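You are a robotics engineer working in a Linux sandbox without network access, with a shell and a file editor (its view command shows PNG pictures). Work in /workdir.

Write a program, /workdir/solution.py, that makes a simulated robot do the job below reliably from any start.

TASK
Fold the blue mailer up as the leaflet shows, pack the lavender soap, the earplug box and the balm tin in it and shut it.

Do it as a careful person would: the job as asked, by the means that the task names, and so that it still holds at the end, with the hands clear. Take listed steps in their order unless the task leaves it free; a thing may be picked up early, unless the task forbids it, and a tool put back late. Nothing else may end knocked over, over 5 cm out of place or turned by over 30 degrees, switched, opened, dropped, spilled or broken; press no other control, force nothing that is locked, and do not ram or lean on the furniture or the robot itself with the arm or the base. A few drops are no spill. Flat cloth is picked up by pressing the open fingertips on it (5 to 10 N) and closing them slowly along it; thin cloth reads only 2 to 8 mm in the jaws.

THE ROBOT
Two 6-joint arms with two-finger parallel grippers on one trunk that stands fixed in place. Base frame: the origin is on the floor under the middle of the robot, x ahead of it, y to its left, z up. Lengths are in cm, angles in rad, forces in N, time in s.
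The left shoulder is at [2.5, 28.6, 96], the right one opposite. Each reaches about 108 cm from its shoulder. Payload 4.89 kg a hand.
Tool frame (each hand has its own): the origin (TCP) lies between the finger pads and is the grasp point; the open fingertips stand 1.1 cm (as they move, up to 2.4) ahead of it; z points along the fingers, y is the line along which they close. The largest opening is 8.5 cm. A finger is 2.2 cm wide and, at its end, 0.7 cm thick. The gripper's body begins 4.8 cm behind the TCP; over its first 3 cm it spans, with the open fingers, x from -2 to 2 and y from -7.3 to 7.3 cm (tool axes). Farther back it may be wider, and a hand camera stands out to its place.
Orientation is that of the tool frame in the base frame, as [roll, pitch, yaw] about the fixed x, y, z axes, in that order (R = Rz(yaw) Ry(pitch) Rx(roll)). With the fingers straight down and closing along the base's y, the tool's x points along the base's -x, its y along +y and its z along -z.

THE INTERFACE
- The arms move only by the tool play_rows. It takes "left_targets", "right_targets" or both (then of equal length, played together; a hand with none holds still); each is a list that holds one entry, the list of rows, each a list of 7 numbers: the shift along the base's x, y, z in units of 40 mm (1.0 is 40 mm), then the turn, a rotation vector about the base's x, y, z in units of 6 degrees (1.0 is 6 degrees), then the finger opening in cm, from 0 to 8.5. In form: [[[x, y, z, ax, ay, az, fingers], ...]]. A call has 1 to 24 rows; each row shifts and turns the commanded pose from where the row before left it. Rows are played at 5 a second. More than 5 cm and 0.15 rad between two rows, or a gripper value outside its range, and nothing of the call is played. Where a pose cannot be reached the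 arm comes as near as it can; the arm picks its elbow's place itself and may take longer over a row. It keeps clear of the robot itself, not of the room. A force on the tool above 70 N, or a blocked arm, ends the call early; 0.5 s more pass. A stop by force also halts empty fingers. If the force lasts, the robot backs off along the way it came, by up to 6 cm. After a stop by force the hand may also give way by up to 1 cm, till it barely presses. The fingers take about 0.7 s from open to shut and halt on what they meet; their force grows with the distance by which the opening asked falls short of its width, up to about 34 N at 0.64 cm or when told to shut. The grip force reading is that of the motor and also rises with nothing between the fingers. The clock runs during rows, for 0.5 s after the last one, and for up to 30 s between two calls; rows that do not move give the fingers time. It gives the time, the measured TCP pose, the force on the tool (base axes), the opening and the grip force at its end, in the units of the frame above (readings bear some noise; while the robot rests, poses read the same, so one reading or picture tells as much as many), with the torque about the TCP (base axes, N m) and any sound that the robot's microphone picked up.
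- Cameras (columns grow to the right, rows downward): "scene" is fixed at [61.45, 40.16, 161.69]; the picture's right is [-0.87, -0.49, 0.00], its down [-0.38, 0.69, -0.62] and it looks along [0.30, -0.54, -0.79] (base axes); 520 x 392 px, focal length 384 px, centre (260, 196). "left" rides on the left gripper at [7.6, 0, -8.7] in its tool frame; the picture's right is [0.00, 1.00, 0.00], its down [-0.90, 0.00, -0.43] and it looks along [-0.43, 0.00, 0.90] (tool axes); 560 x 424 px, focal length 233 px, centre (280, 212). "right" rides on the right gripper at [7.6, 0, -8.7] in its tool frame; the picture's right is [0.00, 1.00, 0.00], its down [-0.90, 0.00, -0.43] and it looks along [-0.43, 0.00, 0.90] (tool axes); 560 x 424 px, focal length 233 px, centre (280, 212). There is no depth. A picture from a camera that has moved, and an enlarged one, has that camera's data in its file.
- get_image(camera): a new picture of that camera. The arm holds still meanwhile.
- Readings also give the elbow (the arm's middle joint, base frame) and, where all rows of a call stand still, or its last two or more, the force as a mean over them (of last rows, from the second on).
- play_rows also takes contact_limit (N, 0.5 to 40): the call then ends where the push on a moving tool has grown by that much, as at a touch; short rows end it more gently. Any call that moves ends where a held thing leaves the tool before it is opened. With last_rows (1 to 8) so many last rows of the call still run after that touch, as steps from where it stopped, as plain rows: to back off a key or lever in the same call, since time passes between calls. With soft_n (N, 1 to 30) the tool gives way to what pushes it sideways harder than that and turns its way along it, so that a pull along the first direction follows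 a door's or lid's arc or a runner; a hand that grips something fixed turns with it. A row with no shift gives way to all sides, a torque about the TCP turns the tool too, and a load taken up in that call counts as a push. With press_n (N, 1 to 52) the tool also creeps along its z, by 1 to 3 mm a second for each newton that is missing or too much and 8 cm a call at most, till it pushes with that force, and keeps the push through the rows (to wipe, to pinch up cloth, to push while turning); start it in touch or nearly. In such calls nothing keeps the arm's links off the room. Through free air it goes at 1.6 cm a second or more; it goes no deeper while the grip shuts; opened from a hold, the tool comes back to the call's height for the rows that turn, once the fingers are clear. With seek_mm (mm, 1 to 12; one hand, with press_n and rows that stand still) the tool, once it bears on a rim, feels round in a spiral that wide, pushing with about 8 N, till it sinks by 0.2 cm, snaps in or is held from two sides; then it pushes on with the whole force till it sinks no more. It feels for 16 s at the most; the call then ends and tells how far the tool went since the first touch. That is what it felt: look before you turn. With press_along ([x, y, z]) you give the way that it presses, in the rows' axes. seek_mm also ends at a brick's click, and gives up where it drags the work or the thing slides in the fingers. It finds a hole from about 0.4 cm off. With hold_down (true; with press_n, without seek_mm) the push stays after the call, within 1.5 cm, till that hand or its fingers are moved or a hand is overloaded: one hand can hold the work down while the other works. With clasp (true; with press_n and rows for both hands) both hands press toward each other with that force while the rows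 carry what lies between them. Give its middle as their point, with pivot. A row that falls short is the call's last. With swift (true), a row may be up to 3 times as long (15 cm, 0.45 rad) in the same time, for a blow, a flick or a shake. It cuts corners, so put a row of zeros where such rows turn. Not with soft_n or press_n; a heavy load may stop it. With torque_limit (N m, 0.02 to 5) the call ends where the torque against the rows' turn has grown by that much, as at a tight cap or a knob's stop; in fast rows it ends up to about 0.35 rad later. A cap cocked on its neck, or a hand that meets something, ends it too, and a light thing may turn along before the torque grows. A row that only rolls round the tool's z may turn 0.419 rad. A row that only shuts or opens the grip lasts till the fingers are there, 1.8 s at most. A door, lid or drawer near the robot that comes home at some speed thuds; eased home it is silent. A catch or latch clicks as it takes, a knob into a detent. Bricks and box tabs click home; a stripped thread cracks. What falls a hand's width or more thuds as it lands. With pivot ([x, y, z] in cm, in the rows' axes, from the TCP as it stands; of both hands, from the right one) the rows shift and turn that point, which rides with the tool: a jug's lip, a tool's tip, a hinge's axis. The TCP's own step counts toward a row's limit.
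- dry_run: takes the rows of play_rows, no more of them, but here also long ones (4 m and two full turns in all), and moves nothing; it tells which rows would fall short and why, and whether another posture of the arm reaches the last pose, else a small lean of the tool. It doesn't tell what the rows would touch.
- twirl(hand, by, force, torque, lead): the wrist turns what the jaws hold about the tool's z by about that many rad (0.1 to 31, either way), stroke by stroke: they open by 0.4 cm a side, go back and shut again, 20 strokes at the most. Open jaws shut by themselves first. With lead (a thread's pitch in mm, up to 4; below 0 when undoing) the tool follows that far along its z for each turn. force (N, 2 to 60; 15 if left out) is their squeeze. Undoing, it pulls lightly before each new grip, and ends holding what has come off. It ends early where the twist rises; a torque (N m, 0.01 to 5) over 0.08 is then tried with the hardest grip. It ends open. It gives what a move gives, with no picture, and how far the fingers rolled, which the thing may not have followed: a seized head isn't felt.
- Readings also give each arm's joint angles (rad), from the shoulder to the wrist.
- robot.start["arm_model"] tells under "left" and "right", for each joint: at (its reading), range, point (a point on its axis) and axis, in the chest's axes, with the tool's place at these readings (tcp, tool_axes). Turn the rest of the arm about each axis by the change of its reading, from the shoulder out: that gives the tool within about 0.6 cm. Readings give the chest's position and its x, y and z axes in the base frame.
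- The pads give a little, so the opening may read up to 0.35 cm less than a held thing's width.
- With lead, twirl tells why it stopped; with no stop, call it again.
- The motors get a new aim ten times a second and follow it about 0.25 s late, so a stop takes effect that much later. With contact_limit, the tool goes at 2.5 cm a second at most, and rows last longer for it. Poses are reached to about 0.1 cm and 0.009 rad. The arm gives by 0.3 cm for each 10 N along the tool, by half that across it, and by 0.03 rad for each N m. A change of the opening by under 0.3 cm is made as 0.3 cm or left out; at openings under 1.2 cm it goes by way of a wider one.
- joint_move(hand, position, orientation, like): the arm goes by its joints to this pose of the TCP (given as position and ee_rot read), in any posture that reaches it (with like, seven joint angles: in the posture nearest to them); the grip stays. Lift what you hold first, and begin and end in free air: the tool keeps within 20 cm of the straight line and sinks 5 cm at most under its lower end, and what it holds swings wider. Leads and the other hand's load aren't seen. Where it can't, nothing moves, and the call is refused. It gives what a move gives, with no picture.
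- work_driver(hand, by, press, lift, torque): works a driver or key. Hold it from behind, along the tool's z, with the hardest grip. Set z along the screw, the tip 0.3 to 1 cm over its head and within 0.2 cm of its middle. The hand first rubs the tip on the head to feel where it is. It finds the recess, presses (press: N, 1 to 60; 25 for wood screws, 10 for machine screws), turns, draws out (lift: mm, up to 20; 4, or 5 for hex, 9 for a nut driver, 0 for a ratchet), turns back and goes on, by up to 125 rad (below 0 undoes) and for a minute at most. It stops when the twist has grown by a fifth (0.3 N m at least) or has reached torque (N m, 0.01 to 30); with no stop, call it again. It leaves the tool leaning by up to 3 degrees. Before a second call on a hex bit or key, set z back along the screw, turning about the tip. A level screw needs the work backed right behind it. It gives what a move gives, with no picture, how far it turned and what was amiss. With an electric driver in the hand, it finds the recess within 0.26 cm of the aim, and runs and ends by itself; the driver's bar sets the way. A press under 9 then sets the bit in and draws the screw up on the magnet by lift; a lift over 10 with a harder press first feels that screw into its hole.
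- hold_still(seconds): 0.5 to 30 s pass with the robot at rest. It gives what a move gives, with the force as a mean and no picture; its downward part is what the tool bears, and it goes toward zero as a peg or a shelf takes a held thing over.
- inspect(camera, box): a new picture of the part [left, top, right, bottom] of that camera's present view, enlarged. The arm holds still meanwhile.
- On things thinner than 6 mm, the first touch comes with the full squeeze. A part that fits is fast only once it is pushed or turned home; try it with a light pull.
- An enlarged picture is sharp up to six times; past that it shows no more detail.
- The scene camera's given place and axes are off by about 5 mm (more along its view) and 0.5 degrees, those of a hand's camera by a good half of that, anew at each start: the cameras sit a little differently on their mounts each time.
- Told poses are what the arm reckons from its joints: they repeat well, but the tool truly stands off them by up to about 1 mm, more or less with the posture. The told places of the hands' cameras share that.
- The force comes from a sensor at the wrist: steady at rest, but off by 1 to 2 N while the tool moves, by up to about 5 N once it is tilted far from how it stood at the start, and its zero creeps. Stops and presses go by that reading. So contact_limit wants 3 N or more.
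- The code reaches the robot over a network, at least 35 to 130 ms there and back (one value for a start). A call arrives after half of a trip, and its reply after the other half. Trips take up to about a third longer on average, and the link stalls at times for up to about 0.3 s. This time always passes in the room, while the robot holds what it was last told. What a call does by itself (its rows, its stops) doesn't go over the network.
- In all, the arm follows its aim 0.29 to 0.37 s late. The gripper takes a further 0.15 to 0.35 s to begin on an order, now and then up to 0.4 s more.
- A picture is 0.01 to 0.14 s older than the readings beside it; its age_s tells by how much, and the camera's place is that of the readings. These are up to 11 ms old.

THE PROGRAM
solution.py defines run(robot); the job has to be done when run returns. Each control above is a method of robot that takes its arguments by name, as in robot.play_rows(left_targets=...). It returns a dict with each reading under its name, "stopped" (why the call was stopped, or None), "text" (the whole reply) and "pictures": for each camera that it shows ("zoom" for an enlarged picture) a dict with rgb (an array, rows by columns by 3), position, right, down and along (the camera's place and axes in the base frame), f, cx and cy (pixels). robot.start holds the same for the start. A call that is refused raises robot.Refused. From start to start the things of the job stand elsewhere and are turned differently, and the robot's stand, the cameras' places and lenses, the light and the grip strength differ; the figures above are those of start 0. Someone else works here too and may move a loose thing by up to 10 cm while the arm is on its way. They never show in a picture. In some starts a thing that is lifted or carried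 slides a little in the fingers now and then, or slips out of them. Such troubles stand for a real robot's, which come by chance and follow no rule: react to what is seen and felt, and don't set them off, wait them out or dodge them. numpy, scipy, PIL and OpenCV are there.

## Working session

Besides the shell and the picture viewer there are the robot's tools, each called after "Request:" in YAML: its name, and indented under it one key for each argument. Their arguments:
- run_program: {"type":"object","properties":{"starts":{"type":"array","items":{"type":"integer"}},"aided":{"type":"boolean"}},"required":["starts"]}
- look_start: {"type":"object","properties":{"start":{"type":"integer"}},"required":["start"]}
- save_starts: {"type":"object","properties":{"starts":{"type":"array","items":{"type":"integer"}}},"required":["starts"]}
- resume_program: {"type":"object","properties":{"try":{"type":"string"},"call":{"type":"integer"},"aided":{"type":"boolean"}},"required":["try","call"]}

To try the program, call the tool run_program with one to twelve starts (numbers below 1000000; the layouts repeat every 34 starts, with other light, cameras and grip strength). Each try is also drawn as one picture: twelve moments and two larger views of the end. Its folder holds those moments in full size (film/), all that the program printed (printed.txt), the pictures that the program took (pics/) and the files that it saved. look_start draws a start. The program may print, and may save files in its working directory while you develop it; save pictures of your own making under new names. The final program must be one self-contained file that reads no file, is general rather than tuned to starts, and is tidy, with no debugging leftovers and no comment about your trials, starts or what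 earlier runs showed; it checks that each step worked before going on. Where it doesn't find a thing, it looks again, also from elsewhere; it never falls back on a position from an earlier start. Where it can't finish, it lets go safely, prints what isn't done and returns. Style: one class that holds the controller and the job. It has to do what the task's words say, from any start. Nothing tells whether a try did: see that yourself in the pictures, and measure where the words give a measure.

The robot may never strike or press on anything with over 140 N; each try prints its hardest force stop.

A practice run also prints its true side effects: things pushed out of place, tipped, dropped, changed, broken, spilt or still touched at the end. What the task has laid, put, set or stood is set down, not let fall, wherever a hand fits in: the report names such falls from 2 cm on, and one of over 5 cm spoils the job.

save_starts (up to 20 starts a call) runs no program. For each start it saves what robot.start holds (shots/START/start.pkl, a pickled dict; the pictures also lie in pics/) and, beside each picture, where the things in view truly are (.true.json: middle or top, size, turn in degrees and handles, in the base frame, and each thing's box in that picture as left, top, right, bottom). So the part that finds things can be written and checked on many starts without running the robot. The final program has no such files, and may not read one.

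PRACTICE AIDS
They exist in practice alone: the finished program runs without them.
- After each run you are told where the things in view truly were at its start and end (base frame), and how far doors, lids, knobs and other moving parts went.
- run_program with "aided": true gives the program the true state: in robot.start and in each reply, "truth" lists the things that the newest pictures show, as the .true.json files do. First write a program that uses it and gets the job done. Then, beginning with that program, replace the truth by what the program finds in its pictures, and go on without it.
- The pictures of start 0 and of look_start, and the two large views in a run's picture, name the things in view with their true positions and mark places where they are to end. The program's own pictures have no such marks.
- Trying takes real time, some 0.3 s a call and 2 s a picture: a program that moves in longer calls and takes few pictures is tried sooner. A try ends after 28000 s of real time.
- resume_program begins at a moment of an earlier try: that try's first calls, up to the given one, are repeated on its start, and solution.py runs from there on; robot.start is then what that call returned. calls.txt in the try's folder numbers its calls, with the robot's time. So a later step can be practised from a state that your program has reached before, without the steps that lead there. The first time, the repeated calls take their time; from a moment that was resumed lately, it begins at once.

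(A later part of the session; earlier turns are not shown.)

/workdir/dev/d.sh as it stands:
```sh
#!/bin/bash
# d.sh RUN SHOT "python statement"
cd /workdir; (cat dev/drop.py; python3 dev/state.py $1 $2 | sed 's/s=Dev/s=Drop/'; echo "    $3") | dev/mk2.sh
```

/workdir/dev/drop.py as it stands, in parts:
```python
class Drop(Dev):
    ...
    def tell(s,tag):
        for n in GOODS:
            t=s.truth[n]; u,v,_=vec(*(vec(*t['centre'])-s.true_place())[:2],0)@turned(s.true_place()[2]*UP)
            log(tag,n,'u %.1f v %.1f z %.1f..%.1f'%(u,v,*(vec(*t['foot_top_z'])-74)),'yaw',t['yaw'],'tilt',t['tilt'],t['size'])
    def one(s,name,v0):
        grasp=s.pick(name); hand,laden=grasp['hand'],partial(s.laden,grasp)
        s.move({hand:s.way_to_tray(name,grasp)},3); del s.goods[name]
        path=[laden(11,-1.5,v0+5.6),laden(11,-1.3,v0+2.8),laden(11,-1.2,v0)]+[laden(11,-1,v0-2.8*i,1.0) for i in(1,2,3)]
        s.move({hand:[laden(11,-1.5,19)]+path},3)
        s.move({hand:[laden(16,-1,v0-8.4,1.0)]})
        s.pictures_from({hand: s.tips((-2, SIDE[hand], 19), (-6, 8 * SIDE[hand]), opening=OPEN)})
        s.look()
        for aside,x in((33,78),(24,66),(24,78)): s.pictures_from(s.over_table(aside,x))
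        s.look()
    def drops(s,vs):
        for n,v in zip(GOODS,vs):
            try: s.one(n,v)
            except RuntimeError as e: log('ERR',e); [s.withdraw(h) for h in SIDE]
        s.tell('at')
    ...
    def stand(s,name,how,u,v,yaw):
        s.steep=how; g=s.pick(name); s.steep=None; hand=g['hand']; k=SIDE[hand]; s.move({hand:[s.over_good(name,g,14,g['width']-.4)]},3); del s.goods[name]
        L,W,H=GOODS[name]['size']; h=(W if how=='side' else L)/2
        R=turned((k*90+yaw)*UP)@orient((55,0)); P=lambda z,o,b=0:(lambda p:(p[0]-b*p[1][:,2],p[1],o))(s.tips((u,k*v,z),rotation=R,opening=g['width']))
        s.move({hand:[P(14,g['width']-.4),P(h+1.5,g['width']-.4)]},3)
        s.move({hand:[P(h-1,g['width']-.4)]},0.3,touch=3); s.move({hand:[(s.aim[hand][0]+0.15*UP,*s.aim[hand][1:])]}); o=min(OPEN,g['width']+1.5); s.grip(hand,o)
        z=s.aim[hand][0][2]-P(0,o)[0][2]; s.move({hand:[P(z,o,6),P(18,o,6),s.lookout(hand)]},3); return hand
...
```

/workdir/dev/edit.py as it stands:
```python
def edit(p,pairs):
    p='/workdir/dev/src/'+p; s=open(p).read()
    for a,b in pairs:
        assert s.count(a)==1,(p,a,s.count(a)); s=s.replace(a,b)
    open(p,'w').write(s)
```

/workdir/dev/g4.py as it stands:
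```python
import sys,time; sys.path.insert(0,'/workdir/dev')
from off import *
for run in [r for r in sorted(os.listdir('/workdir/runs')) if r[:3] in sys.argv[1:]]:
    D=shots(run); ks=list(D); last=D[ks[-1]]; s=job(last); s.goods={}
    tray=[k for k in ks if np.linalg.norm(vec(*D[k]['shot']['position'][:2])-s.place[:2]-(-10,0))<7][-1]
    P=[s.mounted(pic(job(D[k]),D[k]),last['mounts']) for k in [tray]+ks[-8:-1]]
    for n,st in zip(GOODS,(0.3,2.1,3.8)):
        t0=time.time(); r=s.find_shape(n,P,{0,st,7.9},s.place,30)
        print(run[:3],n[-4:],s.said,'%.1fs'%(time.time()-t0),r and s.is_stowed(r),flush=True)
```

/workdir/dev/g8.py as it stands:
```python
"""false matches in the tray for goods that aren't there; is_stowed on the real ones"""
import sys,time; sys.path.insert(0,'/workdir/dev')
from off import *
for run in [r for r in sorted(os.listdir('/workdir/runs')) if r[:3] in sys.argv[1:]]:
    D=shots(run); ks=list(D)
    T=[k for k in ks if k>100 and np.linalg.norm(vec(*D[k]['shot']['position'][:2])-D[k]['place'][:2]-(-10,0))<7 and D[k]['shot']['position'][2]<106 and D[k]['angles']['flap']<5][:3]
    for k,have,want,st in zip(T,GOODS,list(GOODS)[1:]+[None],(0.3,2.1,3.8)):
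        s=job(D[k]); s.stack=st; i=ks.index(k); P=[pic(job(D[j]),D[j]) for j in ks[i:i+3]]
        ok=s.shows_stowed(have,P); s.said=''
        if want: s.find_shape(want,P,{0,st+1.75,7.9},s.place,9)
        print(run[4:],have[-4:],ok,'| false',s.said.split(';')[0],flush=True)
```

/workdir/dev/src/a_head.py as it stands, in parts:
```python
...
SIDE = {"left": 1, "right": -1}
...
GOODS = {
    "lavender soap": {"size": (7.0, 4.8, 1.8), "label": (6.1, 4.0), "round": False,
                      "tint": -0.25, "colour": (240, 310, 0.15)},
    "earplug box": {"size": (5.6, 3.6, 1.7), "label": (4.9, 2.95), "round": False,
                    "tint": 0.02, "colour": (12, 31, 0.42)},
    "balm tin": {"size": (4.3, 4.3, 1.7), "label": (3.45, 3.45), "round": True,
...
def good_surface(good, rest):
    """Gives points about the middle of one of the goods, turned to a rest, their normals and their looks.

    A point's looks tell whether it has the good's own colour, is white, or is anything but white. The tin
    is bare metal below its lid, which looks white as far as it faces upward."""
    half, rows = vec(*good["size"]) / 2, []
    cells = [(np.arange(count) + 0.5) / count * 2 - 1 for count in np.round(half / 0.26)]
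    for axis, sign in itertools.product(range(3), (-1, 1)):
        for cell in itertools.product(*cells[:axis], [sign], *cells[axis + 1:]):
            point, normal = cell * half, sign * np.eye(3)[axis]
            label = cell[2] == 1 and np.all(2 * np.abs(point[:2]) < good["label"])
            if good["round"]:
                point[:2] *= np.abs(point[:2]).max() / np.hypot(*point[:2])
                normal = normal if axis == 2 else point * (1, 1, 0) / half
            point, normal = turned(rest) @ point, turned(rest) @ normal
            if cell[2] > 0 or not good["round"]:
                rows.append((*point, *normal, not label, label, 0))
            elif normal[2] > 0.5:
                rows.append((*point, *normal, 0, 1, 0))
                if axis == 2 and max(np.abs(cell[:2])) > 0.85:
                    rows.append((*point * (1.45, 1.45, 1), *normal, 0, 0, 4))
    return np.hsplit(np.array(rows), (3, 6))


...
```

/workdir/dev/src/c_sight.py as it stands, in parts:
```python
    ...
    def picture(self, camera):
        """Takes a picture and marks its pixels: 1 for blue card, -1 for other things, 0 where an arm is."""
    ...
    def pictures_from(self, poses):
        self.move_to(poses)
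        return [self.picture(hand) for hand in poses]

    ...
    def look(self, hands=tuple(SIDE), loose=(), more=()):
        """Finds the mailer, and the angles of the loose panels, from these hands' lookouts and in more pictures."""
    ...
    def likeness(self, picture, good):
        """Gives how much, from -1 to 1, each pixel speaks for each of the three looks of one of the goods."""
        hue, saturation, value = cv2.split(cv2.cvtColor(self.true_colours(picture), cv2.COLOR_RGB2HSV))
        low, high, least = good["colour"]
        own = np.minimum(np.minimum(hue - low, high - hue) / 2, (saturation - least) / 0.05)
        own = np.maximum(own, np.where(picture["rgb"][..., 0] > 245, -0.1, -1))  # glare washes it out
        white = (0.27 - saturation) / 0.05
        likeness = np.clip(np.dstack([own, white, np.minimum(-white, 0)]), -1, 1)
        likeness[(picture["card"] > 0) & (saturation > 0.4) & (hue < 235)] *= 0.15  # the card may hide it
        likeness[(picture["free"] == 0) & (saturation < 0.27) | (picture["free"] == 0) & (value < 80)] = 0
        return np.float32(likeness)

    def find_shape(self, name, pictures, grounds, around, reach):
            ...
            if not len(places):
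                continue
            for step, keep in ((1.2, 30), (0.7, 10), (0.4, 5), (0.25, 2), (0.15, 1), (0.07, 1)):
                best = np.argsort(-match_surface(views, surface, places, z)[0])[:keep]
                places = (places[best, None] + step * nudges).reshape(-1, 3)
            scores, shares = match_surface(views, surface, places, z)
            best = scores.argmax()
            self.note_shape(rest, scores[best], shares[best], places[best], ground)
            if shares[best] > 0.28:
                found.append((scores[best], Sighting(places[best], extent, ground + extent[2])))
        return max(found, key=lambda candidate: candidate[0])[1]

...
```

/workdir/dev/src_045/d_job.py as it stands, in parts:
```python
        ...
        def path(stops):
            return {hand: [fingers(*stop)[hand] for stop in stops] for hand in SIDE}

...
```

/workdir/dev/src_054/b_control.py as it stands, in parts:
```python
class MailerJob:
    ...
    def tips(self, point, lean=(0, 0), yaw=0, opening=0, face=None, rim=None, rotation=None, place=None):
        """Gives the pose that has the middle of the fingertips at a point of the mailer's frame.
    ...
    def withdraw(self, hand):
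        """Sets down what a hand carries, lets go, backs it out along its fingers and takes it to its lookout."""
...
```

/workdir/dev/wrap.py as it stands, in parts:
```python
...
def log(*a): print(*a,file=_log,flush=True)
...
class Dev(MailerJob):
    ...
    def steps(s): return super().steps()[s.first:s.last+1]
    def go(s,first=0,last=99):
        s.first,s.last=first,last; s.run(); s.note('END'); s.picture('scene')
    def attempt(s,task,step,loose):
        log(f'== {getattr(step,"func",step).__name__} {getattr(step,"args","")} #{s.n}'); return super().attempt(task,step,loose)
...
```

```bash
cd /workdir; python3 - <<'EOF'
import sys; sys.path.insert(0,'dev')
from edit import edit
edit('a_head.py',[('not label, label, 0))','not label, 0.6 * label, 0))'),
("""    A point's looks tell whether it has the good's own colour, is white, or is anything but white. The tin
    is bare metal below its lid, which looks white as far as it faces upward.""","""    A point's looks tell how much it counts that it has the good's own colour, is white, or is anything but
    white. The tin is bare metal below its lid, which looks white as far as it faces upward.""")])
s=open('dev/drop.py').read()
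a=s.index("        s.pictures_from({hand: s.tips((-2, SIDE[hand], 19)"); b=s.index("    def drops(")
s=s[:a]+"        s.withdraw(hand); s.look(); s.tell('fell'); return hand\n"+s[b:]
s+='''    def trial(s,plan,last=99):
        s.look()
        for i,(n,p) in enumerate(zip(GOODS,plan)):
            try:
                if isinstance(p,tuple): s.stand(n,*p); s.look(); s.tell('stood')
                elif p: s.one(n,p)
            except RuntimeError as e: log('ERR',e); [s.withdraw(h) for h in SIDE]
            if not s.attempt(*s.steps()[7+i]): return s.tell('FAILED')
        s.tell('packed')
        if last>9: s.go(10,last)
    def stroke(s,*a):
        super().stroke(*a); s.picture('scene'); s.tell('after')
'''
s=s.replace("""        for n in GOODS:
            t=s.truth[n];""","""        for n in GOODS:
            if n not in s.truth or (n in s.goods and tag!='FAILED'): continue
            t=s.truth[n];""").replace(",'tilt',t['tilt'],t['size'])",",'tilt',t.get('tilt'))")
open('dev/drop.py','w').write(s)
EOF
echo 'def run(robot): Dev(robot).go()' | dev/mk2.sh; (python3 dev/g4.py 055 057 058 059 | cut -c1-110 > /tmp/a.txt 2>&1 &  python3 dev/g8.py 049 > /tmp/b.txt 2>&1; wait); cat /tmp/a.txt; grep -v "tin True" /tmp/b.txt; ls runs/053_start232/shot15*.pkl runs/053_start236/shot1[34]*.pkl; grep -h "^== \|^#" runs/053_start232/log.txt | grep -A2 "== pack" | head -5; head -3 runs/058_start232/log.txt; head -3 runs/059_start236/log.txt; ls runs/058_start232 | grep -v shot; cat dev/res.sh
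```

```text
055 soap dn g0.0 sc0.184 sh0.50 uv -1.8 13.0 y199 ; dn g0.3 sc0.181 sh0.49 uv -1.9 13.1 y21 ; side g0.0 sc0.11
055  box up g7.9 sc0.137 sh0.48 uv -1.1 8.0 y181 ; side g2.1 sc0.011 sh0.12 uv -0.3 7.6 y0 ; side g7.9 sc0.011
055  tin dn g0.0 sc0.149 sh0.81 uv -0.9 -13.7 y129 ; dn g7.9 sc0.095 sh0.27 uv -1.1 7.8 y270 ; end g7.9 sc0.02
057 soap dn g0.3 sc0.346 sh0.84 uv -1.3 1.9 y178 ; dn g0.0 sc0.321 sh0.80 uv -1.3 1.7 y0 ; side g0.0 sc0.184 s
057  box side g0.0 sc0.029 sh0.21 uv -1.2 6.7 y-2 ; side g2.1 sc0.008 sh0.07 uv -0.8 7.5 y179 ; end g2.1 sc-0.
057  tin dn g0.0 sc0.082 sh0.58 uv -0.3 -3.3 y82 ; side g0.0 sc0.004 sh0.08 uv 0.6 -3.1 y65 ; end g0.0 sc0.004
058 soap side g0.3 sc0.159 sh0.67 uv -2.5 14.3 y200 ; side g0.0 sc0.156 sh0.69 uv -2.3 14.4 y204 ; end g0.0 sc
058  box end g0.0 sc0.051 sh0.64 uv 0.1 23.5 y74 ; side g0.0 sc0.010 sh0.09 uv -0.7 23.6 y166 ; end g2.1 sc0.0
058  tin side g0.0 sc0.069 sh0.70 uv -2.1 -12.8 y337 ; end g0.0 sc0.068 sh0.70 uv -2.0 -12.8 y246 ; dn g0.0 sc
059 soap end g0.3 sc0.174 sh0.79 uv 1.5 19.5 y64 ; end g0.0 sc0.169 sh0.77 uv 1.5 19.5 y64 ; side g0.3 sc0.072
059  box side g0.0 sc0.118 sh0.63 uv -1.2 13.4 y190 ; dn g2.1 sc0.082 sh0.34 uv -1.0 12.7 y16 ; side g2.1 sc0.
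059  tin end g0.0 sc0.070 sh0.80 uv -1.9 -20.3 y311 ; side g0.0 sc0.070 sh0.80 uv -1.9 -20.3 y41 ; end g3.8 sc
start222 soap True | false up g0.0 sc-0.008 sh-0.09 uv 0.5 1.3 y179 
start222  box True | false dn g3.9 sc0.041 sh0.26 uv -0.6 0.4 y165 
start223 soap True | false end g7.9 sc0.019 sh0.28 uv 2.4 -10.6 y162 
start223  box True | false dn g7.9 sc0.027 sh0.21 uv -2.4 -0.3 y274 
start226 soap True | false up g0.0 sc0.001 sh0.01 uv -1.9 0.3 y166 
start226  box True | false dn g7.9 sc0.036 sh0.30 uv -2.0 -0.2 y-17 
start228 soap True | false up g0.0 sc0.014 sh0.18 uv 0.6 -0.4 y-0 
start228  box True | false dn g7.9 sc0.045 sh0.40 uv -1.8 0.8 y294 
start230 soap True | false end g7.9 sc-0.012 sh-0.17 uv -1.6 1.0 y176 
start230  box True | false dn g7.9 sc0.042 sh0.36 uv -1.9 0.8 y201 
start231 soap True | false end g7.9 sc-0.007 sh-0.12 uv 2.8 -9.4 y164 
start231  box True | false dn g3.9 sc0.032 sh0.21 uv -0.4 0.2 y36 
runs/053_start232/shot153.pkl
runs/053_start232/shot154.pkl
runs/053_start232/shot157.pkl
runs/053_start232/shot159.pkl
runs/053_start236/shot138.pkl
runs/053_start236/shot139.pkl
runs/053_start236/shot142.pkl
runs/053_start236/shot144.pkl
== pack ('lavender soap',) #138
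#150 t=349 held |  | d -0.2 0.0 0 | L -3 0 16 w3.05 R -4 -0 17 w3.00
#154 t=354 look FW=88 BW=88 L=3 |  | d -0.0 -0.1 0 | L -2 0 -1 w0.00 R -0 1 1 w0.00
--
== pack ('earplug box',) #178
   share 0.92
#3 t=355 look FW=88 BW=88 L=3 |  | d -0.0 -0.1 0 | L -2 0 -1 w0.00 R 0 0 1 w0.00
#6 t=361 lavender soap seen [74.29 30.14 72.33] |  | d -0.0 -0.1 0 | L 0 0 0 w8.52 R 0 0 1 w0.00
   share 0.95
#3 t=340 look FW=88 BW=88 L=3 |  | d -0.1 0.2 -1 | L 1 0 0 w0.00 R -1 1 -1 w0.00
#6 t=348 lavender soap seen [ 86.57  17.69 -63.16] |  | d -0.1 0.2 -1 | L -0 1 -0 w7.24 R -0 1 -1 w0.00
calls.txt
film
film.png
log.txt
pics
printed.txt
solution.py
#!/bin/bash
# res.sh run shot first [last]  -> solution.py that takes the state of that picture and runs these steps
cd /workdir
python3 - "$@" <<'P' | dev/mk2.sh
import sys,pickle
run,k,first=sys.argv[1],int(sys.argv[2]),int(sys.argv[3]); last=int(sys.argv[4]) if len(sys.argv)>4 else 99
d=pickle.load(open(f'/workdir/runs/{run}/shot{k:03d}.pkl','rb'))
L=lambda a:[round(float(x),4) for x in a]
print('def run(robot):\n    s=Dev(robot)')
print(f'    s.place=vec(*{L(d["place"])}); s.edge={float(d["edge"])}; s.angles={ {n:round(float(a),1) for n,a in d["angles"].items()} }; s.stack={d.get("stack",5.5)}')
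print(f'    s.mounts={{h:vec(*m) for h,m in { {h:L(m) for h,m in d["mounts"].items()} }.items()}}')
print(f'    s.goods={{h:vec(*m) for h,m in { {h:L(m) for h,m in d["goods"].items()} }.items()}}')
print(f'    s.look(); s.go({first},{last})')
P
```

```bash
cd /workdir; python3 - <<'EOF'
import sys; sys.path.insert(0,'dev')
from edit import edit
edit('c_sight.py',[('''        likeness[(picture["card"] > 0) & (saturation > 0.4) & (hue < 235)] *= 0.15  # the card may hide it
        likeness[(picture["free"] == 0) & (saturation < 0.27) | (picture["free"] == 0) & (value < 80)] = 0
''','''        likeness[((190 < hue) & (hue < 310) & (white < 0))[..., None] & (likeness < 0)] *= 0.1  # hidden by the card
        likeness[(picture["free"] == 0) & ((white > 0) | (value < 80))] = 0  # or by an arm
'''),('shares[best] > 0.28','shares[best] > 0.25')])
EOF
echo 'def run(robot): Dev(robot).go()' | dev/mk2.sh; python3 dev/g4.py 055 057 058 059 | cut -c1-100; dev/d.sh 053_start232 154 "s.trial((('side',-1,14,10),('end',0,22,60),('end',-1,12.2,0)),9)"; tail -8 solution.py | cut -c1-200
```

```text
055 soap dn g0.0 sc0.187 sh0.51 uv -1.8 13.0 y199 ; dn g0.3 sc0.185 sh0.51 uv -1.9 13.1 y21 ; side g
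055  box up g7.9 sc0.141 sh0.51 uv -1.2 7.9 y0 ; side g7.9 sc0.026 sh0.25 uv -1.2 4.9 y181 ; side g2
055  tin dn g0.0 sc0.151 sh0.83 uv -0.9 -13.7 y128 ; dn g7.9 sc0.097 sh0.27 uv -1.1 7.8 y270 ; side 
057 soap dn g0.3 sc0.356 sh0.87 uv -1.3 1.9 y178 ; dn g0.0 sc0.334 sh0.87 uv -1.3 2.1 y178 ; side g0
057  box side g0.0 sc0.044 sh0.36 uv -1.7 6.7 y356 ; side g2.1 sc0.021 sh0.22 uv -0.8 7.5 y180 ; end
057  tin dn g0.0 sc0.098 sh0.76 uv -0.3 -3.3 y23 ; side g0.0 sc0.018 sh0.45 uv 0.7 -3.1 y66 ; end g0
058 soap side g0.3 sc0.161 sh0.68 uv -2.5 14.3 y200 ; side g0.0 sc0.158 sh0.70 uv -2.3 14.4 y204 ; e
058  box end g0.0 sc0.051 sh0.64 uv 0.1 23.5 y74 ; side g0.0 sc0.010 sh0.09 uv -0.7 23.6 y167 ; side
058  tin side g0.0 sc0.070 sh0.72 uv -2.1 -12.8 y337 ; end g0.0 sc0.070 sh0.72 uv -2.1 -12.8 y247 ; 
059 soap end g0.3 sc0.174 sh0.79 uv 1.5 19.5 y64 ; end g0.0 sc0.169 sh0.77 uv 1.5 19.5 y64 ; side g0
059  box side g0.0 sc0.122 sh0.66 uv -1.2 13.4 y190 ; dn g2.1 sc0.087 sh0.36 uv -1.0 12.6 y12 ; side
059  tin end g0.0 sc0.070 sh0.80 uv -1.9 -20.3 y311 ; side g0.0 sc0.070 sh0.79 uv -1.9 -20.3 y42 ; e
    def stroke(s,*a):
        super().stroke(*a); s.picture('scene'); s.tell('after')
def run(robot):
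    s=Drop(robot)
    s.place=vec(*[64.8806, -4.0, 0.0]); s.edge=56.880598086517736; s.angles={'base': 0.0, 'front wall': 88.0, 'back wall': 88.0, 'lid': 2.9, 'flap': 0.0, 'left front ear': 90.0, 'left back ear': 90.0,
    s.mounts={h:vec(*m) for h,m in {'left': [0.4422, 0.2564, -0.5479, 0.3294, -0.0813, 0.1413], 'right': [0.0971, 0.1471, 0.5456, 0.0819, 0.1459, -0.0116]}.items()}
    s.goods={h:vec(*m) for h,m in {'lavender soap': [74.2457, 30.2244, 72.3994], 'earplug box': [82.6481, 27.5183, 72.2176], 'balm tin': [80.5797, -36.1006, -1.3386]}.items()}
    s.trial((('side',-1,14,10),('end',0,22,60),('end',-1,12.2,0)),9)
```

Request:
resume_program:
  try: "053_start232"
  call: 154
  aided: true

```text
start 232: the program ran to its end; ended at 1402 s after 731 calls; force stops 0; side effects: none; picture: runs/060_start232/film.png
truly, at the start (base frame, cm): blue mailer middle [75.6, -5.3, 74.1], turned -118.0 degrees; lavender soap middle [74.4, 30.2, 75.8], turned -108.0 degrees; blue mailer inside top [76.0, -5.5, 74.3], turned -118.0 degrees; earplug box middle [82.7, 27.5, 75.7], turned -108.0 degrees; balm tin middle [80.6, -36.1, 75.7], turned -40.0 degrees; blue mailer right inner wall middle [66.1, -23.4, 74.1], turned to 0.0 degrees (shut 90.0, open 0.0); blue mailer right wall top middle [68.0, -19.8, 74.1], turned to 0.0 degrees (shut 90.0, open 0.0); small cork mat middle [80.6, -36.1, 74.4], turned 50.0 degrees; blue mailer right outer wall middle [70.0, -16.1, 74.1], turned to -0.0 degrees (shut 90.0, open 0.0); blue mailer right back ear middle [78.7, -18.5, 74.1], turned to -0.0 degrees (shut 90.0, open 0.0); blue mailer right lid wing middle [86.7, -22.4, 74.1], turned to 0.0 degrees (shut 90.0, open 0.0); blue mailer right front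 ear middle [63.0, -10.3, 74.1], turned to -0.0 degrees (shut 90.0, open 0.0); blue mailer back wall middle [83.6, -9.5, 74.1], turned to -0.0 degrees (shut 90.0, open 0.0); blue mailer left front ear middle [72.6, 7.9, 74.1], turned to -0.0 degrees (shut 90.0, open 0.0); long cork mat middle [78.4, 28.9, 74.4], turned -18.0 degrees; blue mailer lid middle [91.5, -13.6, 74.1], turned to -0.0 degrees (shut 90.0, open 0.0)
truly, at the end (base frame, cm): blue mailer middle [64.9, 4.0, 74.1], turned -90.0 degrees; lavender soap middle [65.2, 4.0, 75.2], turned 0.0 degrees; blue mailer inside top [65.3, 4.0, 74.3], turned -90.0 degrees; earplug box middle [66.0, 4.0, 76.9], turned 0.0 degrees; balm tin middle [66.0, 4.3, 78.6], turned 105.0 degrees; blue mailer right lid wing middle [70.2, -6.0, 86.7], turned to 0.0 degrees (shut 90.0, open 0.0); blue mailer left lid wing middle [70.1, 14.1, 86.7], turned to 0.0 degrees (shut 90.0, open 0.0); blue mailer right wall top middle [65.0, -4.0, 81.8], turned to 92.4 degrees (shut 90.0, open 0.0); blue mailer left wall top middle [64.9, 12.1, 81.8], turned to 91.3 degrees (shut 90.0, open 0.0); blue mailer right outer wall middle [65.0, -4.3, 78.0], turned to 89.7 degrees (shut 90.0, open 0.0); blue mailer left outer wall middle [64.9, 12.4, 78.0], turned to 89.7 degrees (shut 90.0, open 0.0); blue mailer tuck flap middle [70.0, 4.1, 95.3], turned to 1.0 degrees (shut 90.0, open 0.0); blue mailer right front ear middle [62.1, -4.0, 77.9], turned to 89.7 degrees (shut 90.0, open 0.0); blue mailer left front ear middle [62.0, 12.0, 77.9], turned to 89.6 degrees (shut 90.0, open 0.0); long cork mat middle [78.4, 28.9, 74.4], turned -18.0 degrees; blue mailer right inner wall middle [65.0, -3.6, 78.1], turned to 87.1 degrees (shut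 90.0, open 0.0)
truly, parts that move: blue mailer right inner wall turns from 90 (shut) to 0 (open) degrees: 0 at the start, 0 to 99.9 on the way, 87.1 at the end; blue mailer right wall top turns from 90 (shut) to 0 (open) degrees: 0 at the start, 0 to 99.3 on the way, 92.4 at the end; blue mailer right outer wall turns from 90 (shut) to 0 (open) degrees: -0 at the start, -0 to 90.3 on the way, 89.7 at the end; blue mailer right back ear turns from 90 (shut) to 0 (open) degrees: -0 at the start, -2 to 161.7 on the way, 89.7 at the end; blue mailer right lid wing turns from 90 (shut) to 0 (open) degrees: 0 at the start, 0 to 0 on the way, 0 at the end; blue mailer right front ear turns from 90 (shut) to 0 (open) degrees: -0 at the start, -0 to 172 on the way, 89.7 at the end; blue mailer back wall turns from 90 (shut) to 0 (open) degrees: -0 at the start, -0.8 to 135.5 on the way, 89.5 at the end; blue mailer left front ear turns from 90 (shut) to 0 (open) degrees: -0 at the start, -0 to 165.8 on the way, 89.6 at the end
Couldn't pack the lavender soap: the lavender soap isn't where it was.
Couldn't pack the lavender soap: the lavender soap has slipped out.
Couldn't pack the lavender soap: the lavender soap isn't seen in its place in the tray.
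Couldn't pack the balm tin: the balm tin has slipped out.
Couldn't pack the balm tin: the balm tin isn't seen in its place in the tray.
Couldn't pack the balm tin: the balm tin can't be set right.
Couldn't pack the balm tin: the balm tin can't be set right.
```

```bash
cd /workdir; grep -v "^   share\| look " runs/060_start232/log.txt | cut -c1-230 | head -120
```

```text
#6 t=361 lavender soap seen [74.32 30.13 72.55] |  | d -0.0 -0.1 0 | L -0 0 0 w8.52 R 0 1 0 w0.00
#8 t=363 lavender soap seen [74.49 30.09 72.25] |  | d -0.0 -0.1 0 | L -0 -0 1 w8.52 R 0 0 1 w0.00
   #10 stopped in row 8 (left hand): touch; the commanded pose now lies on the row's line, as far along as the tool got 
#10 t=366 ground 1.32 |  | d -0.0 -0.1 0 | L 0 -0 2 w8.52 R -0 0 1 w0.00
#12 t=369 gripped |  | d -0.0 -0.1 0 | L -0 -0 -0 w7.01 R 0 0 1 w0.00
   #16 stopped in row 8 (left hand): touch; the commanded pose now lies on the row's line, as far along as the tool got 
stood lavender soap u -1.0 v 14.6 z 0.0..4.8 yaw 10.0 tilt 90
== pack ('lavender soap',) #22
#26 t=394 in tray None |  | d -0.0 -0.1 0 | L -2 0 -1 w0.00 R -0 1 1 w0.00
#26 t=394 in tray None |  | d -0.0 -0.1 0 | L -2 0 -1 w0.00 R -0 1 1 w0.00
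   shape lavender soap side g0.3 sc0.199 sh0.69 uv -1.1 14.5 y190 ; side g0.0 sc0.189 sh0.66 uv -1.1 14.4 y191 ; end g0.0 sc0.099 sh0.37 uv -0.3 15.1 y99
#44 t=408 label None shape Sighting(place=array([ 63.6 ,  10.6 , 189.98]), extent=array([7. , 1.8, 4.8]), top=np.float64(5.1)) |  | d -0.0 -0.1 0 | L -1 0 -1 w0.00 R 0 0 1 w0.00
#47 t=425 stroke depth 0.1 |  | d -0.0 -0.1 0 | L -0 -0 1 w0.00 R 0 0 1 w0.00
#48 t=428 stroked |  | d -0.0 -0.1 0 | L 0 -1 0 w0.00 R 0 0 1 w0.00
after lavender soap u -1.6 v 18.0 z 0.0..1.8 yaw 10.0 tilt 180
#54 t=440 in tray None |  | d -0.0 -0.1 0 | L -2 0 -1 w0.00 R 0 0 1 w0.00
#54 t=440 in tray None |  | d -0.0 -0.1 0 | L -2 0 -1 w0.00 R 0 0 1 w0.00
   shape lavender soap dn g0.3 sc0.357 sh0.87 uv -1.8 17.9 y190 ; dn g0.0 sc0.356 sh0.87 uv -1.7 17.9 y189 ; side g0.0 sc0.180 sh0.75 uv -1.7 17.8 y189
#72 t=454 label [82.77 27.4  71.11] shape Sighting(place=array([ 62.93,  14.  , 189.98]), extent=array([7. , 4.8, 1.8]), top=np.float64(2.099999999999999)) |  | d 0.0 -0.1 0 | L -1 0 -0 w0.00 R 0 0 1 w0.00
   shape lavender soap 
#75 t=465 lavender soap seen None |  | d 0.0 -0.1 0 | L -0 0 1 w7.20 R 0 0 1 w0.00
#78 t=470 TROUBLE the lavender soap isn't where it was |  | d -0.1 -0.2 -0 | L -1 0 -1 w0.00 R -0 0 1 w0.00
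#85 t=479 in tray None |  | d -0.0 -0.1 0 | L -1 -0 -1 w0.00 R -0 0 1 w0.00
#85 t=479 in tray None |  | d -0.0 -0.1 0 | L -1 -0 -1 w0.00 R -0 0 1 w0.00
   shape lavender soap dn g0.0 sc0.365 sh0.88 uv -1.8 17.9 y191 ; dn g0.3 sc0.364 sh0.89 uv -1.8 18.0 y191 ; side g0.0 sc0.177 sh0.73 uv -1.7 17.8 y189
#103 t=493 label None shape Sighting(place=array([ 63.  ,  14.  , 191.02]), extent=array([7. , 4.8, 1.8]), top=np.float64(1.7999999999999994)) |  | d -0.0 -0.1 0 | L -2 0 -1 w0.00 R 0 0 2 w0.00
   shape lavender soap dn g0.0 sc0.154 sh1.00 uv -1.7 17.9 y189 ; dn g0.9 sc0.152 sh0.89 uv -2.4 17.9 y10 ; end g0.9 sc0.105 sh0.78 uv -3.8 17.5 y349
#106 t=505 lavender soap seen [ 63.1  14.  189.4] |  | d -0.0 -0.1 0 | L 0 -0 0 w7.20 R 0 0 1 w0.00
   shape lavender soap dn g0.0 sc0.329 sh1.00 uv -1.6 17.9 y189 ; dn g0.9 sc0.312 sh0.87 uv -2.0 17.9 y190 ; end g0.0 sc0.219 sh0.71 uv -3.1 17.5 y341
#108 t=507 lavender soap seen [ 63.13  14.   189.4 ] |  | d -0.0 -0.1 0 | L 0 0 0 w7.20 R 0 0 1 w0.00
   #110 stopped in row 11 (left hand): touch; the commanded pose now lies on the row's line, as far along as the tool got 
#110 t=511 ground 0.20 |  | d -0.0 -0.1 0 | L -0 0 2 w7.20 R 0 0 1 w0.00
#112 t=514 gripped |  | d -0.0 -0.1 0 | L 0 0 -0 w4.80 R 0 0 1 w0.00
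   #113 stopped in row 2 (left hand): the held thing left the tool; the commanded pose is now the measured one 
#114 t=517 TROUBLE the lavender soap has slipped out |  | d -0.0 -0.1 0 | L -0 0 0 w4.39 R -0 0 1 w0.00
#124 t=533 in tray None |  | d -0.0 -0.1 0 | L -2 0 -1 w0.00 R 0 0 1 w0.00
#124 t=533 in tray None |  | d -0.0 -0.1 0 | L -2 0 -1 w0.00 R 0 0 1 w0.00
   shape lavender soap dn g0.0 sc0.365 sh0.89 uv -1.8 18.0 y9 ; dn g0.3 sc0.364 sh0.90 uv -1.9 18.0 y190 ; side g0.0 sc0.177 sh0.75 uv -1.7 17.8 y188
#142 t=547 label None shape Sighting(place=array([63.  , 14.07,  9.1 ]), extent=array([7. , 4.8, 1.8]), top=np.float64(1.7999999999999994)) |  | d -0.0 -0.0 0 | L -1 0 -1 w0.00 R 0 0 1 w0.00
   shape lavender soap dn g0.0 sc0.151 sh0.99 uv -1.7 18.0 y191 ; dn g0.9 sc0.150 sh0.89 uv -2.3 17.9 y10 ; end g0.9 sc0.106 sh0.80 uv -3.8 17.6 y-10
#145 t=559 lavender soap seen [ 63.13  14.07 191.02] |  | d -0.0 -0.0 0 | L -0 0 0 w7.25 R 0 0 1 w0.00
   shape lavender soap dn g0.0 sc0.330 sh1.00 uv -1.7 17.9 y189 ; dn g0.9 sc0.308 sh0.86 uv -2.0 17.9 y190 ; end g0.0 sc0.233 sh0.65 uv -4.2 17.5 y8
#147 t=560 lavender soap seen [ 63.1  14.  189.4] |  | d -0.0 -0.0 0 | L 0 0 1 w7.25 R 0 -0 0 w0.00
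   #149 stopped in row 11 (left hand): touch; the commanded pose now lies on the row's line, as far along as the tool got 
#149 t=565 ground 0.18 |  | d -0.0 -0.0 0 | L -0 1 2 w7.25 R 0 0 1 w0.00
#151 t=568 gripped |  | d -0.0 -0.0 0 | L -0 0 -0 w4.80 R 0 -0 0 w0.00
   #158 stopped in row 7 (left hand): touch; the commanded pose now lies on the row's line, as far along as the tool got 
#158 t=580 down |  | d -0.1 0.1 1 | L 0 -0 1 w4.80 R 0 -0 1 w0.00
#164 t=589 in tray None |  | d -0.1 0.1 1 | L -2 0 -0 w0.00 R 0 -0 1 w0.00
#164 t=589 in tray None |  | d -0.1 0.1 1 | L -2 0 -0 w0.00 R 0 -0 1 w0.00
#164 t=589 TROUBLE the lavender soap isn't seen in its place in the tray |  | d -0.1 0.1 1 | L -2 0 -0 w0.00 R 0 -0 1 w0.00
#171 t=598 in tray None |  | d -0.1 -0.1 0 | L -1 -0 -1 w0.00 R -0 0 1 w0.00
#171 t=598 in tray None |  | d -0.1 -0.1 0 | L -1 -0 -1 w0.00 R -0 0 1 w0.00
   shape lavender soap dn g0.3 sc0.448 sh0.96 uv 0.3 -0.3 y-1 ; dn g0.0 sc0.427 sh0.96 uv 0.4 -0.4 y179 ; side g0.0 sc0.276 sh0.91 uv 0.1 -0.5 y15
#189 t=612 label [64.9  -3.84 -0.52] shape Sighting(place=array([65.08, -4.2 , -1.12]), extent=array([7. , 4.8, 1.8]), top=np.float64(2.099999999999999)) |  | d -0.1 -0.1 0 | L -1 0 -0 w0.00 R 0 0 1 w0.00
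#192 t=625 earplug box seen [82.7  27.45 72.24] |  | d -0.1 -0.1 0 | L 0 0 0 w6.00 R -0 0 1 w0.00
#194 t=627 earplug box seen [82.72 27.52 72.58] |  | d -0.1 -0.1 0 | L -0 0 1 w6.00 R 0 0 1 w0.00
   #196 stopped in row 9 (left hand): touch; the commanded pose now lies on the row's line, as far along as the tool got 
#196 t=631 ground 1.38 |  | d -0.1 -0.1 0 | L 0 1 2 w6.00 R -0 0 1 w0.00
#198 t=634 gripped |  | d -0.1 -0.1 0 | L -0 0 0 w3.53 R 0 0 1 w0.00
   #202 stopped in row 7 (left hand): touch; the commanded pose now lies on the row's line, as far along as the tool got 
stood lavender soap u 0.3 v -0.1 z 0.3..2.1 yaw -1.0 tilt 180
stood earplug box u 0.1 v 22.2 z 0.0..5.6 yaw -30.0 tilt 90
== pack ('earplug box',) #208
#212 t=659 in tray None |  | d -0.0 -0.1 0 | L -1 0 -1 w0.00 R -0 -0 1 w0.00
#212 t=659 in tray None |  | d -0.0 -0.1 0 | L -1 0 -1 w0.00 R -0 -0 1 w0.00
   shape earplug box end g0.0 sc0.059 sh0.70 uv -0.0 22.1 y151 ; side g2.1 sc0.028 sh0.28 uv -0.4 21.6 y240 ; side g0.0 sc0.025 sh0.25 uv 0.3 22.7 y243
#230 t=674 label None shape Sighting(place=array([ 64.72,  18.2 , 151.42]), extent=array([1.7, 3.6, 5.6]), top=np.float64(5.6)) |  | d -0.0 -0.1 0 | L -1 1 -0 w0.00 R 0 -0 1 w0.00
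#232 t=689 stroke depth 0.1 |  | d -0.0 -0.1 0 | L -0 0 0 w0.00 R 0 -0 1 w0.00
#233 t=692 stroked |  | d -0.0 -0.1 0 | L -1 0 0 w0.00 R -0 -0 1 w0.00
after lavender soap u 0.3 v -0.1 z 0.3..2.1 yaw -1.0 tilt 180
after earplug box u 3.4 v 20.3 z 0.0..1.7 yaw -30.0 tilt 0
#239 t=704 in tray [ 66.95  15.01 -30.68] |  | d -0.0 -0.1 0 | L -1 -0 -1 w0.00 R -0 -0 1 w0.00
#239 t=704 in tray [ 67.87  16.21 -29.79] |  | d -0.0 -0.1 0 | L -1 -0 -1 w0.00 R -0 -0 1 w0.00
   shape earplug box up g0.0 sc0.120 sh0.66 uv 3.2 20.6 y151 ; up g2.1 sc-0.009 sh-0.05 uv 2.9 21.3 y-29 ; side g0.0 sc-0.010 sh-0.08 uv 3.4 21.3 y340
#257 t=720 label [ 67.76  16.34 -29.56] shape Sighting(place=array([ 68. ,  16.7, 151. ]), extent=array([5.6, 3.6, 1.7]), top=np.float64(1.7)) |  | d -0.0 -0.1 0 | L -0 0 -0 w0.00 R 0 -0 1 w0.00
#260 t=732 earplug box seen [ 67.63  16.46 -29.81] |  | d -0.0 -0.1 0 | L 0 0 0 w6.05 R -0 -0 1 w0.00
#262 t=733 earplug box seen [ 67.5   16.5  -29.87] |  | d -0.0 -0.1 0 | L 0 -0 0 w6.05 R -0 -0 1 w0.00
   #264 stopped in row 11 (left hand): touch; the commanded pose now lies on the row's line, as far along as the tool got 
#264 t=737 ground 0.19 |  | d -0.0 -0.1 0 | L 0 -0 1 w6.05 R -0 0 1 w0.00
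#266 t=740 gripped |  | d -0.0 -0.1 0 | L 0 0 -0 w3.53 R -0 0 1 w0.00
   #273 stopped in row 7 (left hand): touch; the commanded pose now lies on the row's line, as far along as the tool got 
#273 t=753 down |  | d -0.1 0.1 1 | L 0 0 1 w3.53 R -0 -0 1 w0.00
#279 t=763 in tray [65.7  -4.1  -1.79] |  | d -0.1 0.1 1 | L -1 0 -1 w0.00 R -0 -0 1 w0.00
#285 t=770 balm tin seen [ 80.62 -36.16 -89.89] |  | d -0.0 -0.1 0 | L -1 0 -1 w0.00 R -1 -1 -0 w6.72
#287 t=771 balm tin seen [ 80.71 -36.12 -89.9 ] |  | d -0.0 -0.1 0 | L -1 0 -1 w0.00 R -1 -1 -0 w6.72
   #289 stopped in row 8 (right hand): touch; the commanded pose now lies on the row's line, as far along as the tool got 
#289 t=774 ground 1.37 |  | d -0.0 -0.1 0 | L -2 1 -1 w0.00 R -1 -1 1 w6.72
#291 t=778 gripped |  | d -0.0 -0.1 0 | L -1 0 -1 w0.00 R -1 -1 -1 w4.32
   #295 stopped in row 7 (right hand): touch; the commanded pose now lies on the row's line, as far along as the tool got 
stood lavender soap u 0.3 v -0.1 z 0.3..2.1 yaw -1.0 tilt 180
stood earplug box u 1.1 v -0.1 z 2.1..3.8 yaw -1.0 tilt 0
stood balm tin u -2.0 v -12.2 z -0.5..4.8 yaw -167.0 tilt 87
== pack ('balm tin',) #301
#305 t=804 in tray None |  | d -0.0 -0.1 0 | L -2 0 -1 w0.00 R -0 -0 1 w0.00
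#305 t=804 in tray None |  | d -0.0 -0.1 0 | L -2 0 -1 w0.00 R -0 -0 1 w0.00
   shape balm tin end g0.0 sc0.056 sh0.53 uv -2.2 -12.1 y274 ; side g0.0 sc0.055 sh0.53 uv -2.0 -12.1 y2 ; dn g7.9 sc0.038 sh0.33 uv -1.7 -0.3 y224
#323 t=819 label None shape Sighting(place=array([ 62.53, -16.  , 273.8 ]), extent=array([1.7, 4.3, 4.3]), top=np.float64(4.3)) |  | d -0.0 -0.1 0 | L -1 0 -1 w0.00 R -0 0 1 w0.00
#325 t=826 confirm 49/49 |  | d -0.0 -0.1 0 | L 0 0 -0 w3.00 R -0 -0 1 w0.00
#329 t=837 confirm 38/40 |  | d -0.0 -0.1 0 | L 0 -0 0 w0.96 R -1 -1 -0 w3.00
#337 t=854 held |  | d 0.0 0.0 0 | L -3 0 16 w3.00 R -3 -1 16 w3.05
#345 t=869 in tray None |  | d -0.0 -0.2 -0 | L -2 0 -1 w0.00 R 0 -0 1 w0.00
#345 t=869 in tray None |  | d -0.0 -0.2 -0 | L -2 0 -1 w0.00 R 0 -0 1 w0.00
   shape balm tin side g0.0 sc0.068 sh0.66 uv -2.2 -20.2 y2 ; end g0.0 sc0.068 sh0.66 uv -2.2 -20.2 y271 ; dn g7.9 sc0.028 sh0.24 uv -1.7 -0.3 y272
#363 t=883 label None shape Sighting(place=array([ 62.7 , -16.07,   1.82]), extent=array([4.3, 1.7, 4.3]), top=np.float64(4.3)) |  | d -0.0 -0.1 -0 | L -1 0 -1 w0.00 R -0 -0 2 w0.00
#366 t=897 stroke depth 0.1 |  | d -0.0 -0.1 -0 | L -2 0 -1 w0.00 R -1 -0 0 w0.00
#367 t=900 stroked |  | d -0.0 -0.1 -0 | L -1 1 -1 w0.00 R -1 -0 -0 w0.00
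after lavender soap u 0.3 v 0.0 z 0.3..2.1 yaw 0.0 tilt 180
after earplug box u 1.1 v 0.0 z 2.1..3.8 yaw 0.0 tilt 0
after balm tin u -2.2 v -23.2 z 0.0..1.7 yaw 104.0 tilt 180
#373 t=912 in tray [ 61.38 -15.51  33.64] |  | d -0.0 -0.1 -0 | L -2 0 -1 w0.00 R -0 -0 1 w0.00
#373 t=912 in tray None |  | d -0.0 -0.1 -0 | L -2 0 -1 w0.00 R -0 -0 1 w0.00
   shape balm tin dn g0.0 sc0.177 sh0.86 uv -2.3 -23.4 y5 ; dn g7.9 sc0.035 sh0.32 uv -1.8 -0.3 y270 ; side g0.0 sc0.026 sh0.22 uv 0.4 -0.3 y332
#391 t=926 label None shape Sighting(place=array([ 62.7 , -19.22,   5.18]), extent=array([4.3, 4.3, 1.7]), top=np.float64(1.6999999999999995)) |  | d -0.0 -0.1 -0 | L -1 0 -1 w0.00 R 0 -0 2 w0.00
   shape balm tin dn g0.9 sc0.086 sh0.89 uv -2.9 -23.4 y172 ; dn g0.0 sc0.080 sh0.89 uv -2.4 -23.4 y154 ; end g0.9 sc0.012 sh0.29 uv -3.4 -23.3 y30
#394 t=934 balm tin seen [ 62.1  -19.22 171.58] |  | d -0.0 -0.1 -0 | L -1 0 -1 w0.00 R -1 -1 -0 w6.72
   shape balm tin dn g0.9 sc0.164 sh0.83 uv -3.0 -23.3 y202 ; dn g0.0 sc0.158 sh0.85 uv -2.4 -23.4 y163 ; end g0.0 sc0.023 sh0.39 uv -3.0 -23.4 y6
#396 t=936 balm tin seen [ 61.93 -19.18 201.72] |  | d -0.0 -0.1 -0 | L -1 0 -1 w0.00 R -1 -1 0 w6.72
   #398 stopped in row 11 (right hand): touch; the commanded pose now lies on the row's line, as far along as the tool got 
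#398 t=940 ground 0.19 |  | d -0.0 -0.1 -0 | L -1 0 -1 w0.00 R -1 -1 1 w6.72
```

```bash
cd /workdir; grep -v "^   share\| look " runs/060_start232/log.txt | sed 's/ |  | d .*//; s/Sighting(place=array//; s/extent=array//; s/np.float64//' | cut -c1-190 | sed -n '121,$p' | grep -v "after lav\|after ear" | head -50; ls -la --time-style=full-iso runs/060_start232/{solution.py,log.txt,shot002.pkl} dev/drop.py
```

```text
#400 t=943 gripped
   #401 stopped in row 2 (right hand): the held thing left the tool; the commanded pose is now the measured one 
#402 t=946 TROUBLE the balm tin has slipped out
#412 t=963 in tray [ 61.56 -15.59  32.9 ]
#412 t=963 in tray None
   shape balm tin dn g0.0 sc0.180 sh0.87 uv -2.0 -23.3 y83 ; dn g7.9 sc0.035 sh0.31 uv -1.8 -0.2 y268 ; side g0.0 sc0.027 sh0.23 uv 0.5 -0.5 y336
#430 t=977 label None shape ([ 62.9 , -19.22,  83.2 ]), ([4.3, 4.3, 1.7]), top=(1.6999999999999995))
   shape balm tin dn g0.9 sc0.087 sh0.89 uv -2.7 -23.4 y-1 ; dn g0.0 sc0.081 sh0.89 uv -2.3 -23.4 y147 ; end g0.9 sc0.012 sh0.29 uv -3.2 -23.3 y35
#433 t=985 balm tin seen [ 62.25 -19.3   -1.4 ]
   shape balm tin dn g0.9 sc0.168 sh0.84 uv -2.8 -23.3 y173 ; dn g0.0 sc0.157 sh0.85 uv -2.2 -23.4 y140 ; side g0.0 sc0.021 sh0.27 uv -3.2 -23.3 y120
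#435 t=987 balm tin seen [ 62.17 -19.23 172.62]
   #437 stopped in row 11 (right hand): touch; the commanded pose now lies on the row's line, as far along as the tool got 
#437 t=991 ground 0.22
#439 t=994 gripped
   #446 stopped in row 7 (right hand): touch; the commanded pose now lies on the row's line, as far along as the tool got 
#446 t=1005 down
#452 t=1014 in tray None
#452 t=1014 in tray None
#452 t=1014 TROUBLE the balm tin isn't seen in its place in the tray
#459 t=1023 in tray None
#459 t=1023 in tray None
   shape balm tin dn g3.8 sc0.090 sh0.23 uv 1.0 -0.1 y48 ; end g3.8 sc0.024 sh0.24 uv 1.5 -0.0 y319 ; side g3.8 sc0.024 sh0.24 uv 1.5 -0.0 y50
#477 t=1037 label None shape ([62.3 ,  3.87,  8.18]), ([4.3, 1.7, 4.3]), top=(12.2))
#479 t=1047 stroke depth 0.1
#480 t=1050 stroked
after balm tin u 1.1 v 0.3 z 3.8..5.5 yaw 105.0 tilt 180
#486 t=1061 in tray None
#486 t=1061 in tray None
   shape balm tin dn g3.8 sc0.085 sh0.21 uv 0.9 0.0 y67 ; end g3.8 sc0.025 sh0.25 uv 1.1 0.3 y24 ; side g3.8 sc0.025 sh0.24 uv 1.1 0.3 y113
#504 t=1076 label None shape ([62.55,  3.8 ,  8.18]), ([4.3, 1.7, 4.3]), top=(12.2))
#506 t=1086 stroke depth 0.1
#507 t=1088 stroked
after balm tin u 1.1 v 0.3 z 3.8..5.5 yaw 105.0 tilt 180
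#513 t=1100 in tray None
#513 t=1100 in tray None
   shape balm tin dn g3.8 sc0.079 sh0.20 uv 0.9 -0.2 y307 ; end g3.8 sc0.023 sh0.22 uv 1.0 0.5 y25 ; side g3.8 sc0.023 sh0.21 uv 1.0 0.3 y119
#531 t=1116 label None shape ([ 62.55,   4.05, 271.7 ]), ([1.7, 4.3, 4.3]), top=(12.2))
#533 t=1126 stroke depth 0.1
#534 t=1128 stroked
after balm tin u 1.1 v 0.3 z 3.8..5.5 yaw 105.0 tilt 180
#540 t=1140 in tray None
#540 t=1140 in tray None
   shape balm tin dn g3.8 sc0.093 sh0.24 uv 0.9 -0.2 y332 ; end g3.8 sc0.022 sh0.21 uv 1.2 0.0 y317 ; side g3.8 sc0.022 sh0.21 uv 1.3 0.1 y50
#558 t=1154 label None shape ([62.55,  4.05,  1.6 ]), ([4.3, 1.7, 4.3]), top=(12.2))
#560 t=1163 stroke depth 0.1
#561 t=1165 stroked
after balm tin u 1.1 v 0.3 z 3.8..5.5 yaw 105.0 tilt 180
#567 t=1177 in tray None
#567 t=1177 in tray None
   shape balm tin dn g3.8 sc0.090 sh0.23 uv 1.0 -0.1 y63 ; end g3.8 sc0.023 sh0.22 uv 1.2 0.1 y323 ; side g3.8 sc0.023 sh0.22 uv 1.2 0.1 y53
-rw-r--r-- 1 agent agent   3040 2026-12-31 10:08:24.153540275 +0000 dev/drop.py
-rw-r--r-- 1 agent agent  26316 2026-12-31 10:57:40.902140563 +0000 runs/060_start232/log.txt
-rw-r--r-- 1 agent agent 718014 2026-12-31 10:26:14.470602084 +0000 runs/060_start232/shot002.pkl
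-rw-r--r-- 1 agent agent  91016 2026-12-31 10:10:47.870219369 +0000 runs/060_start232/solution.py
```

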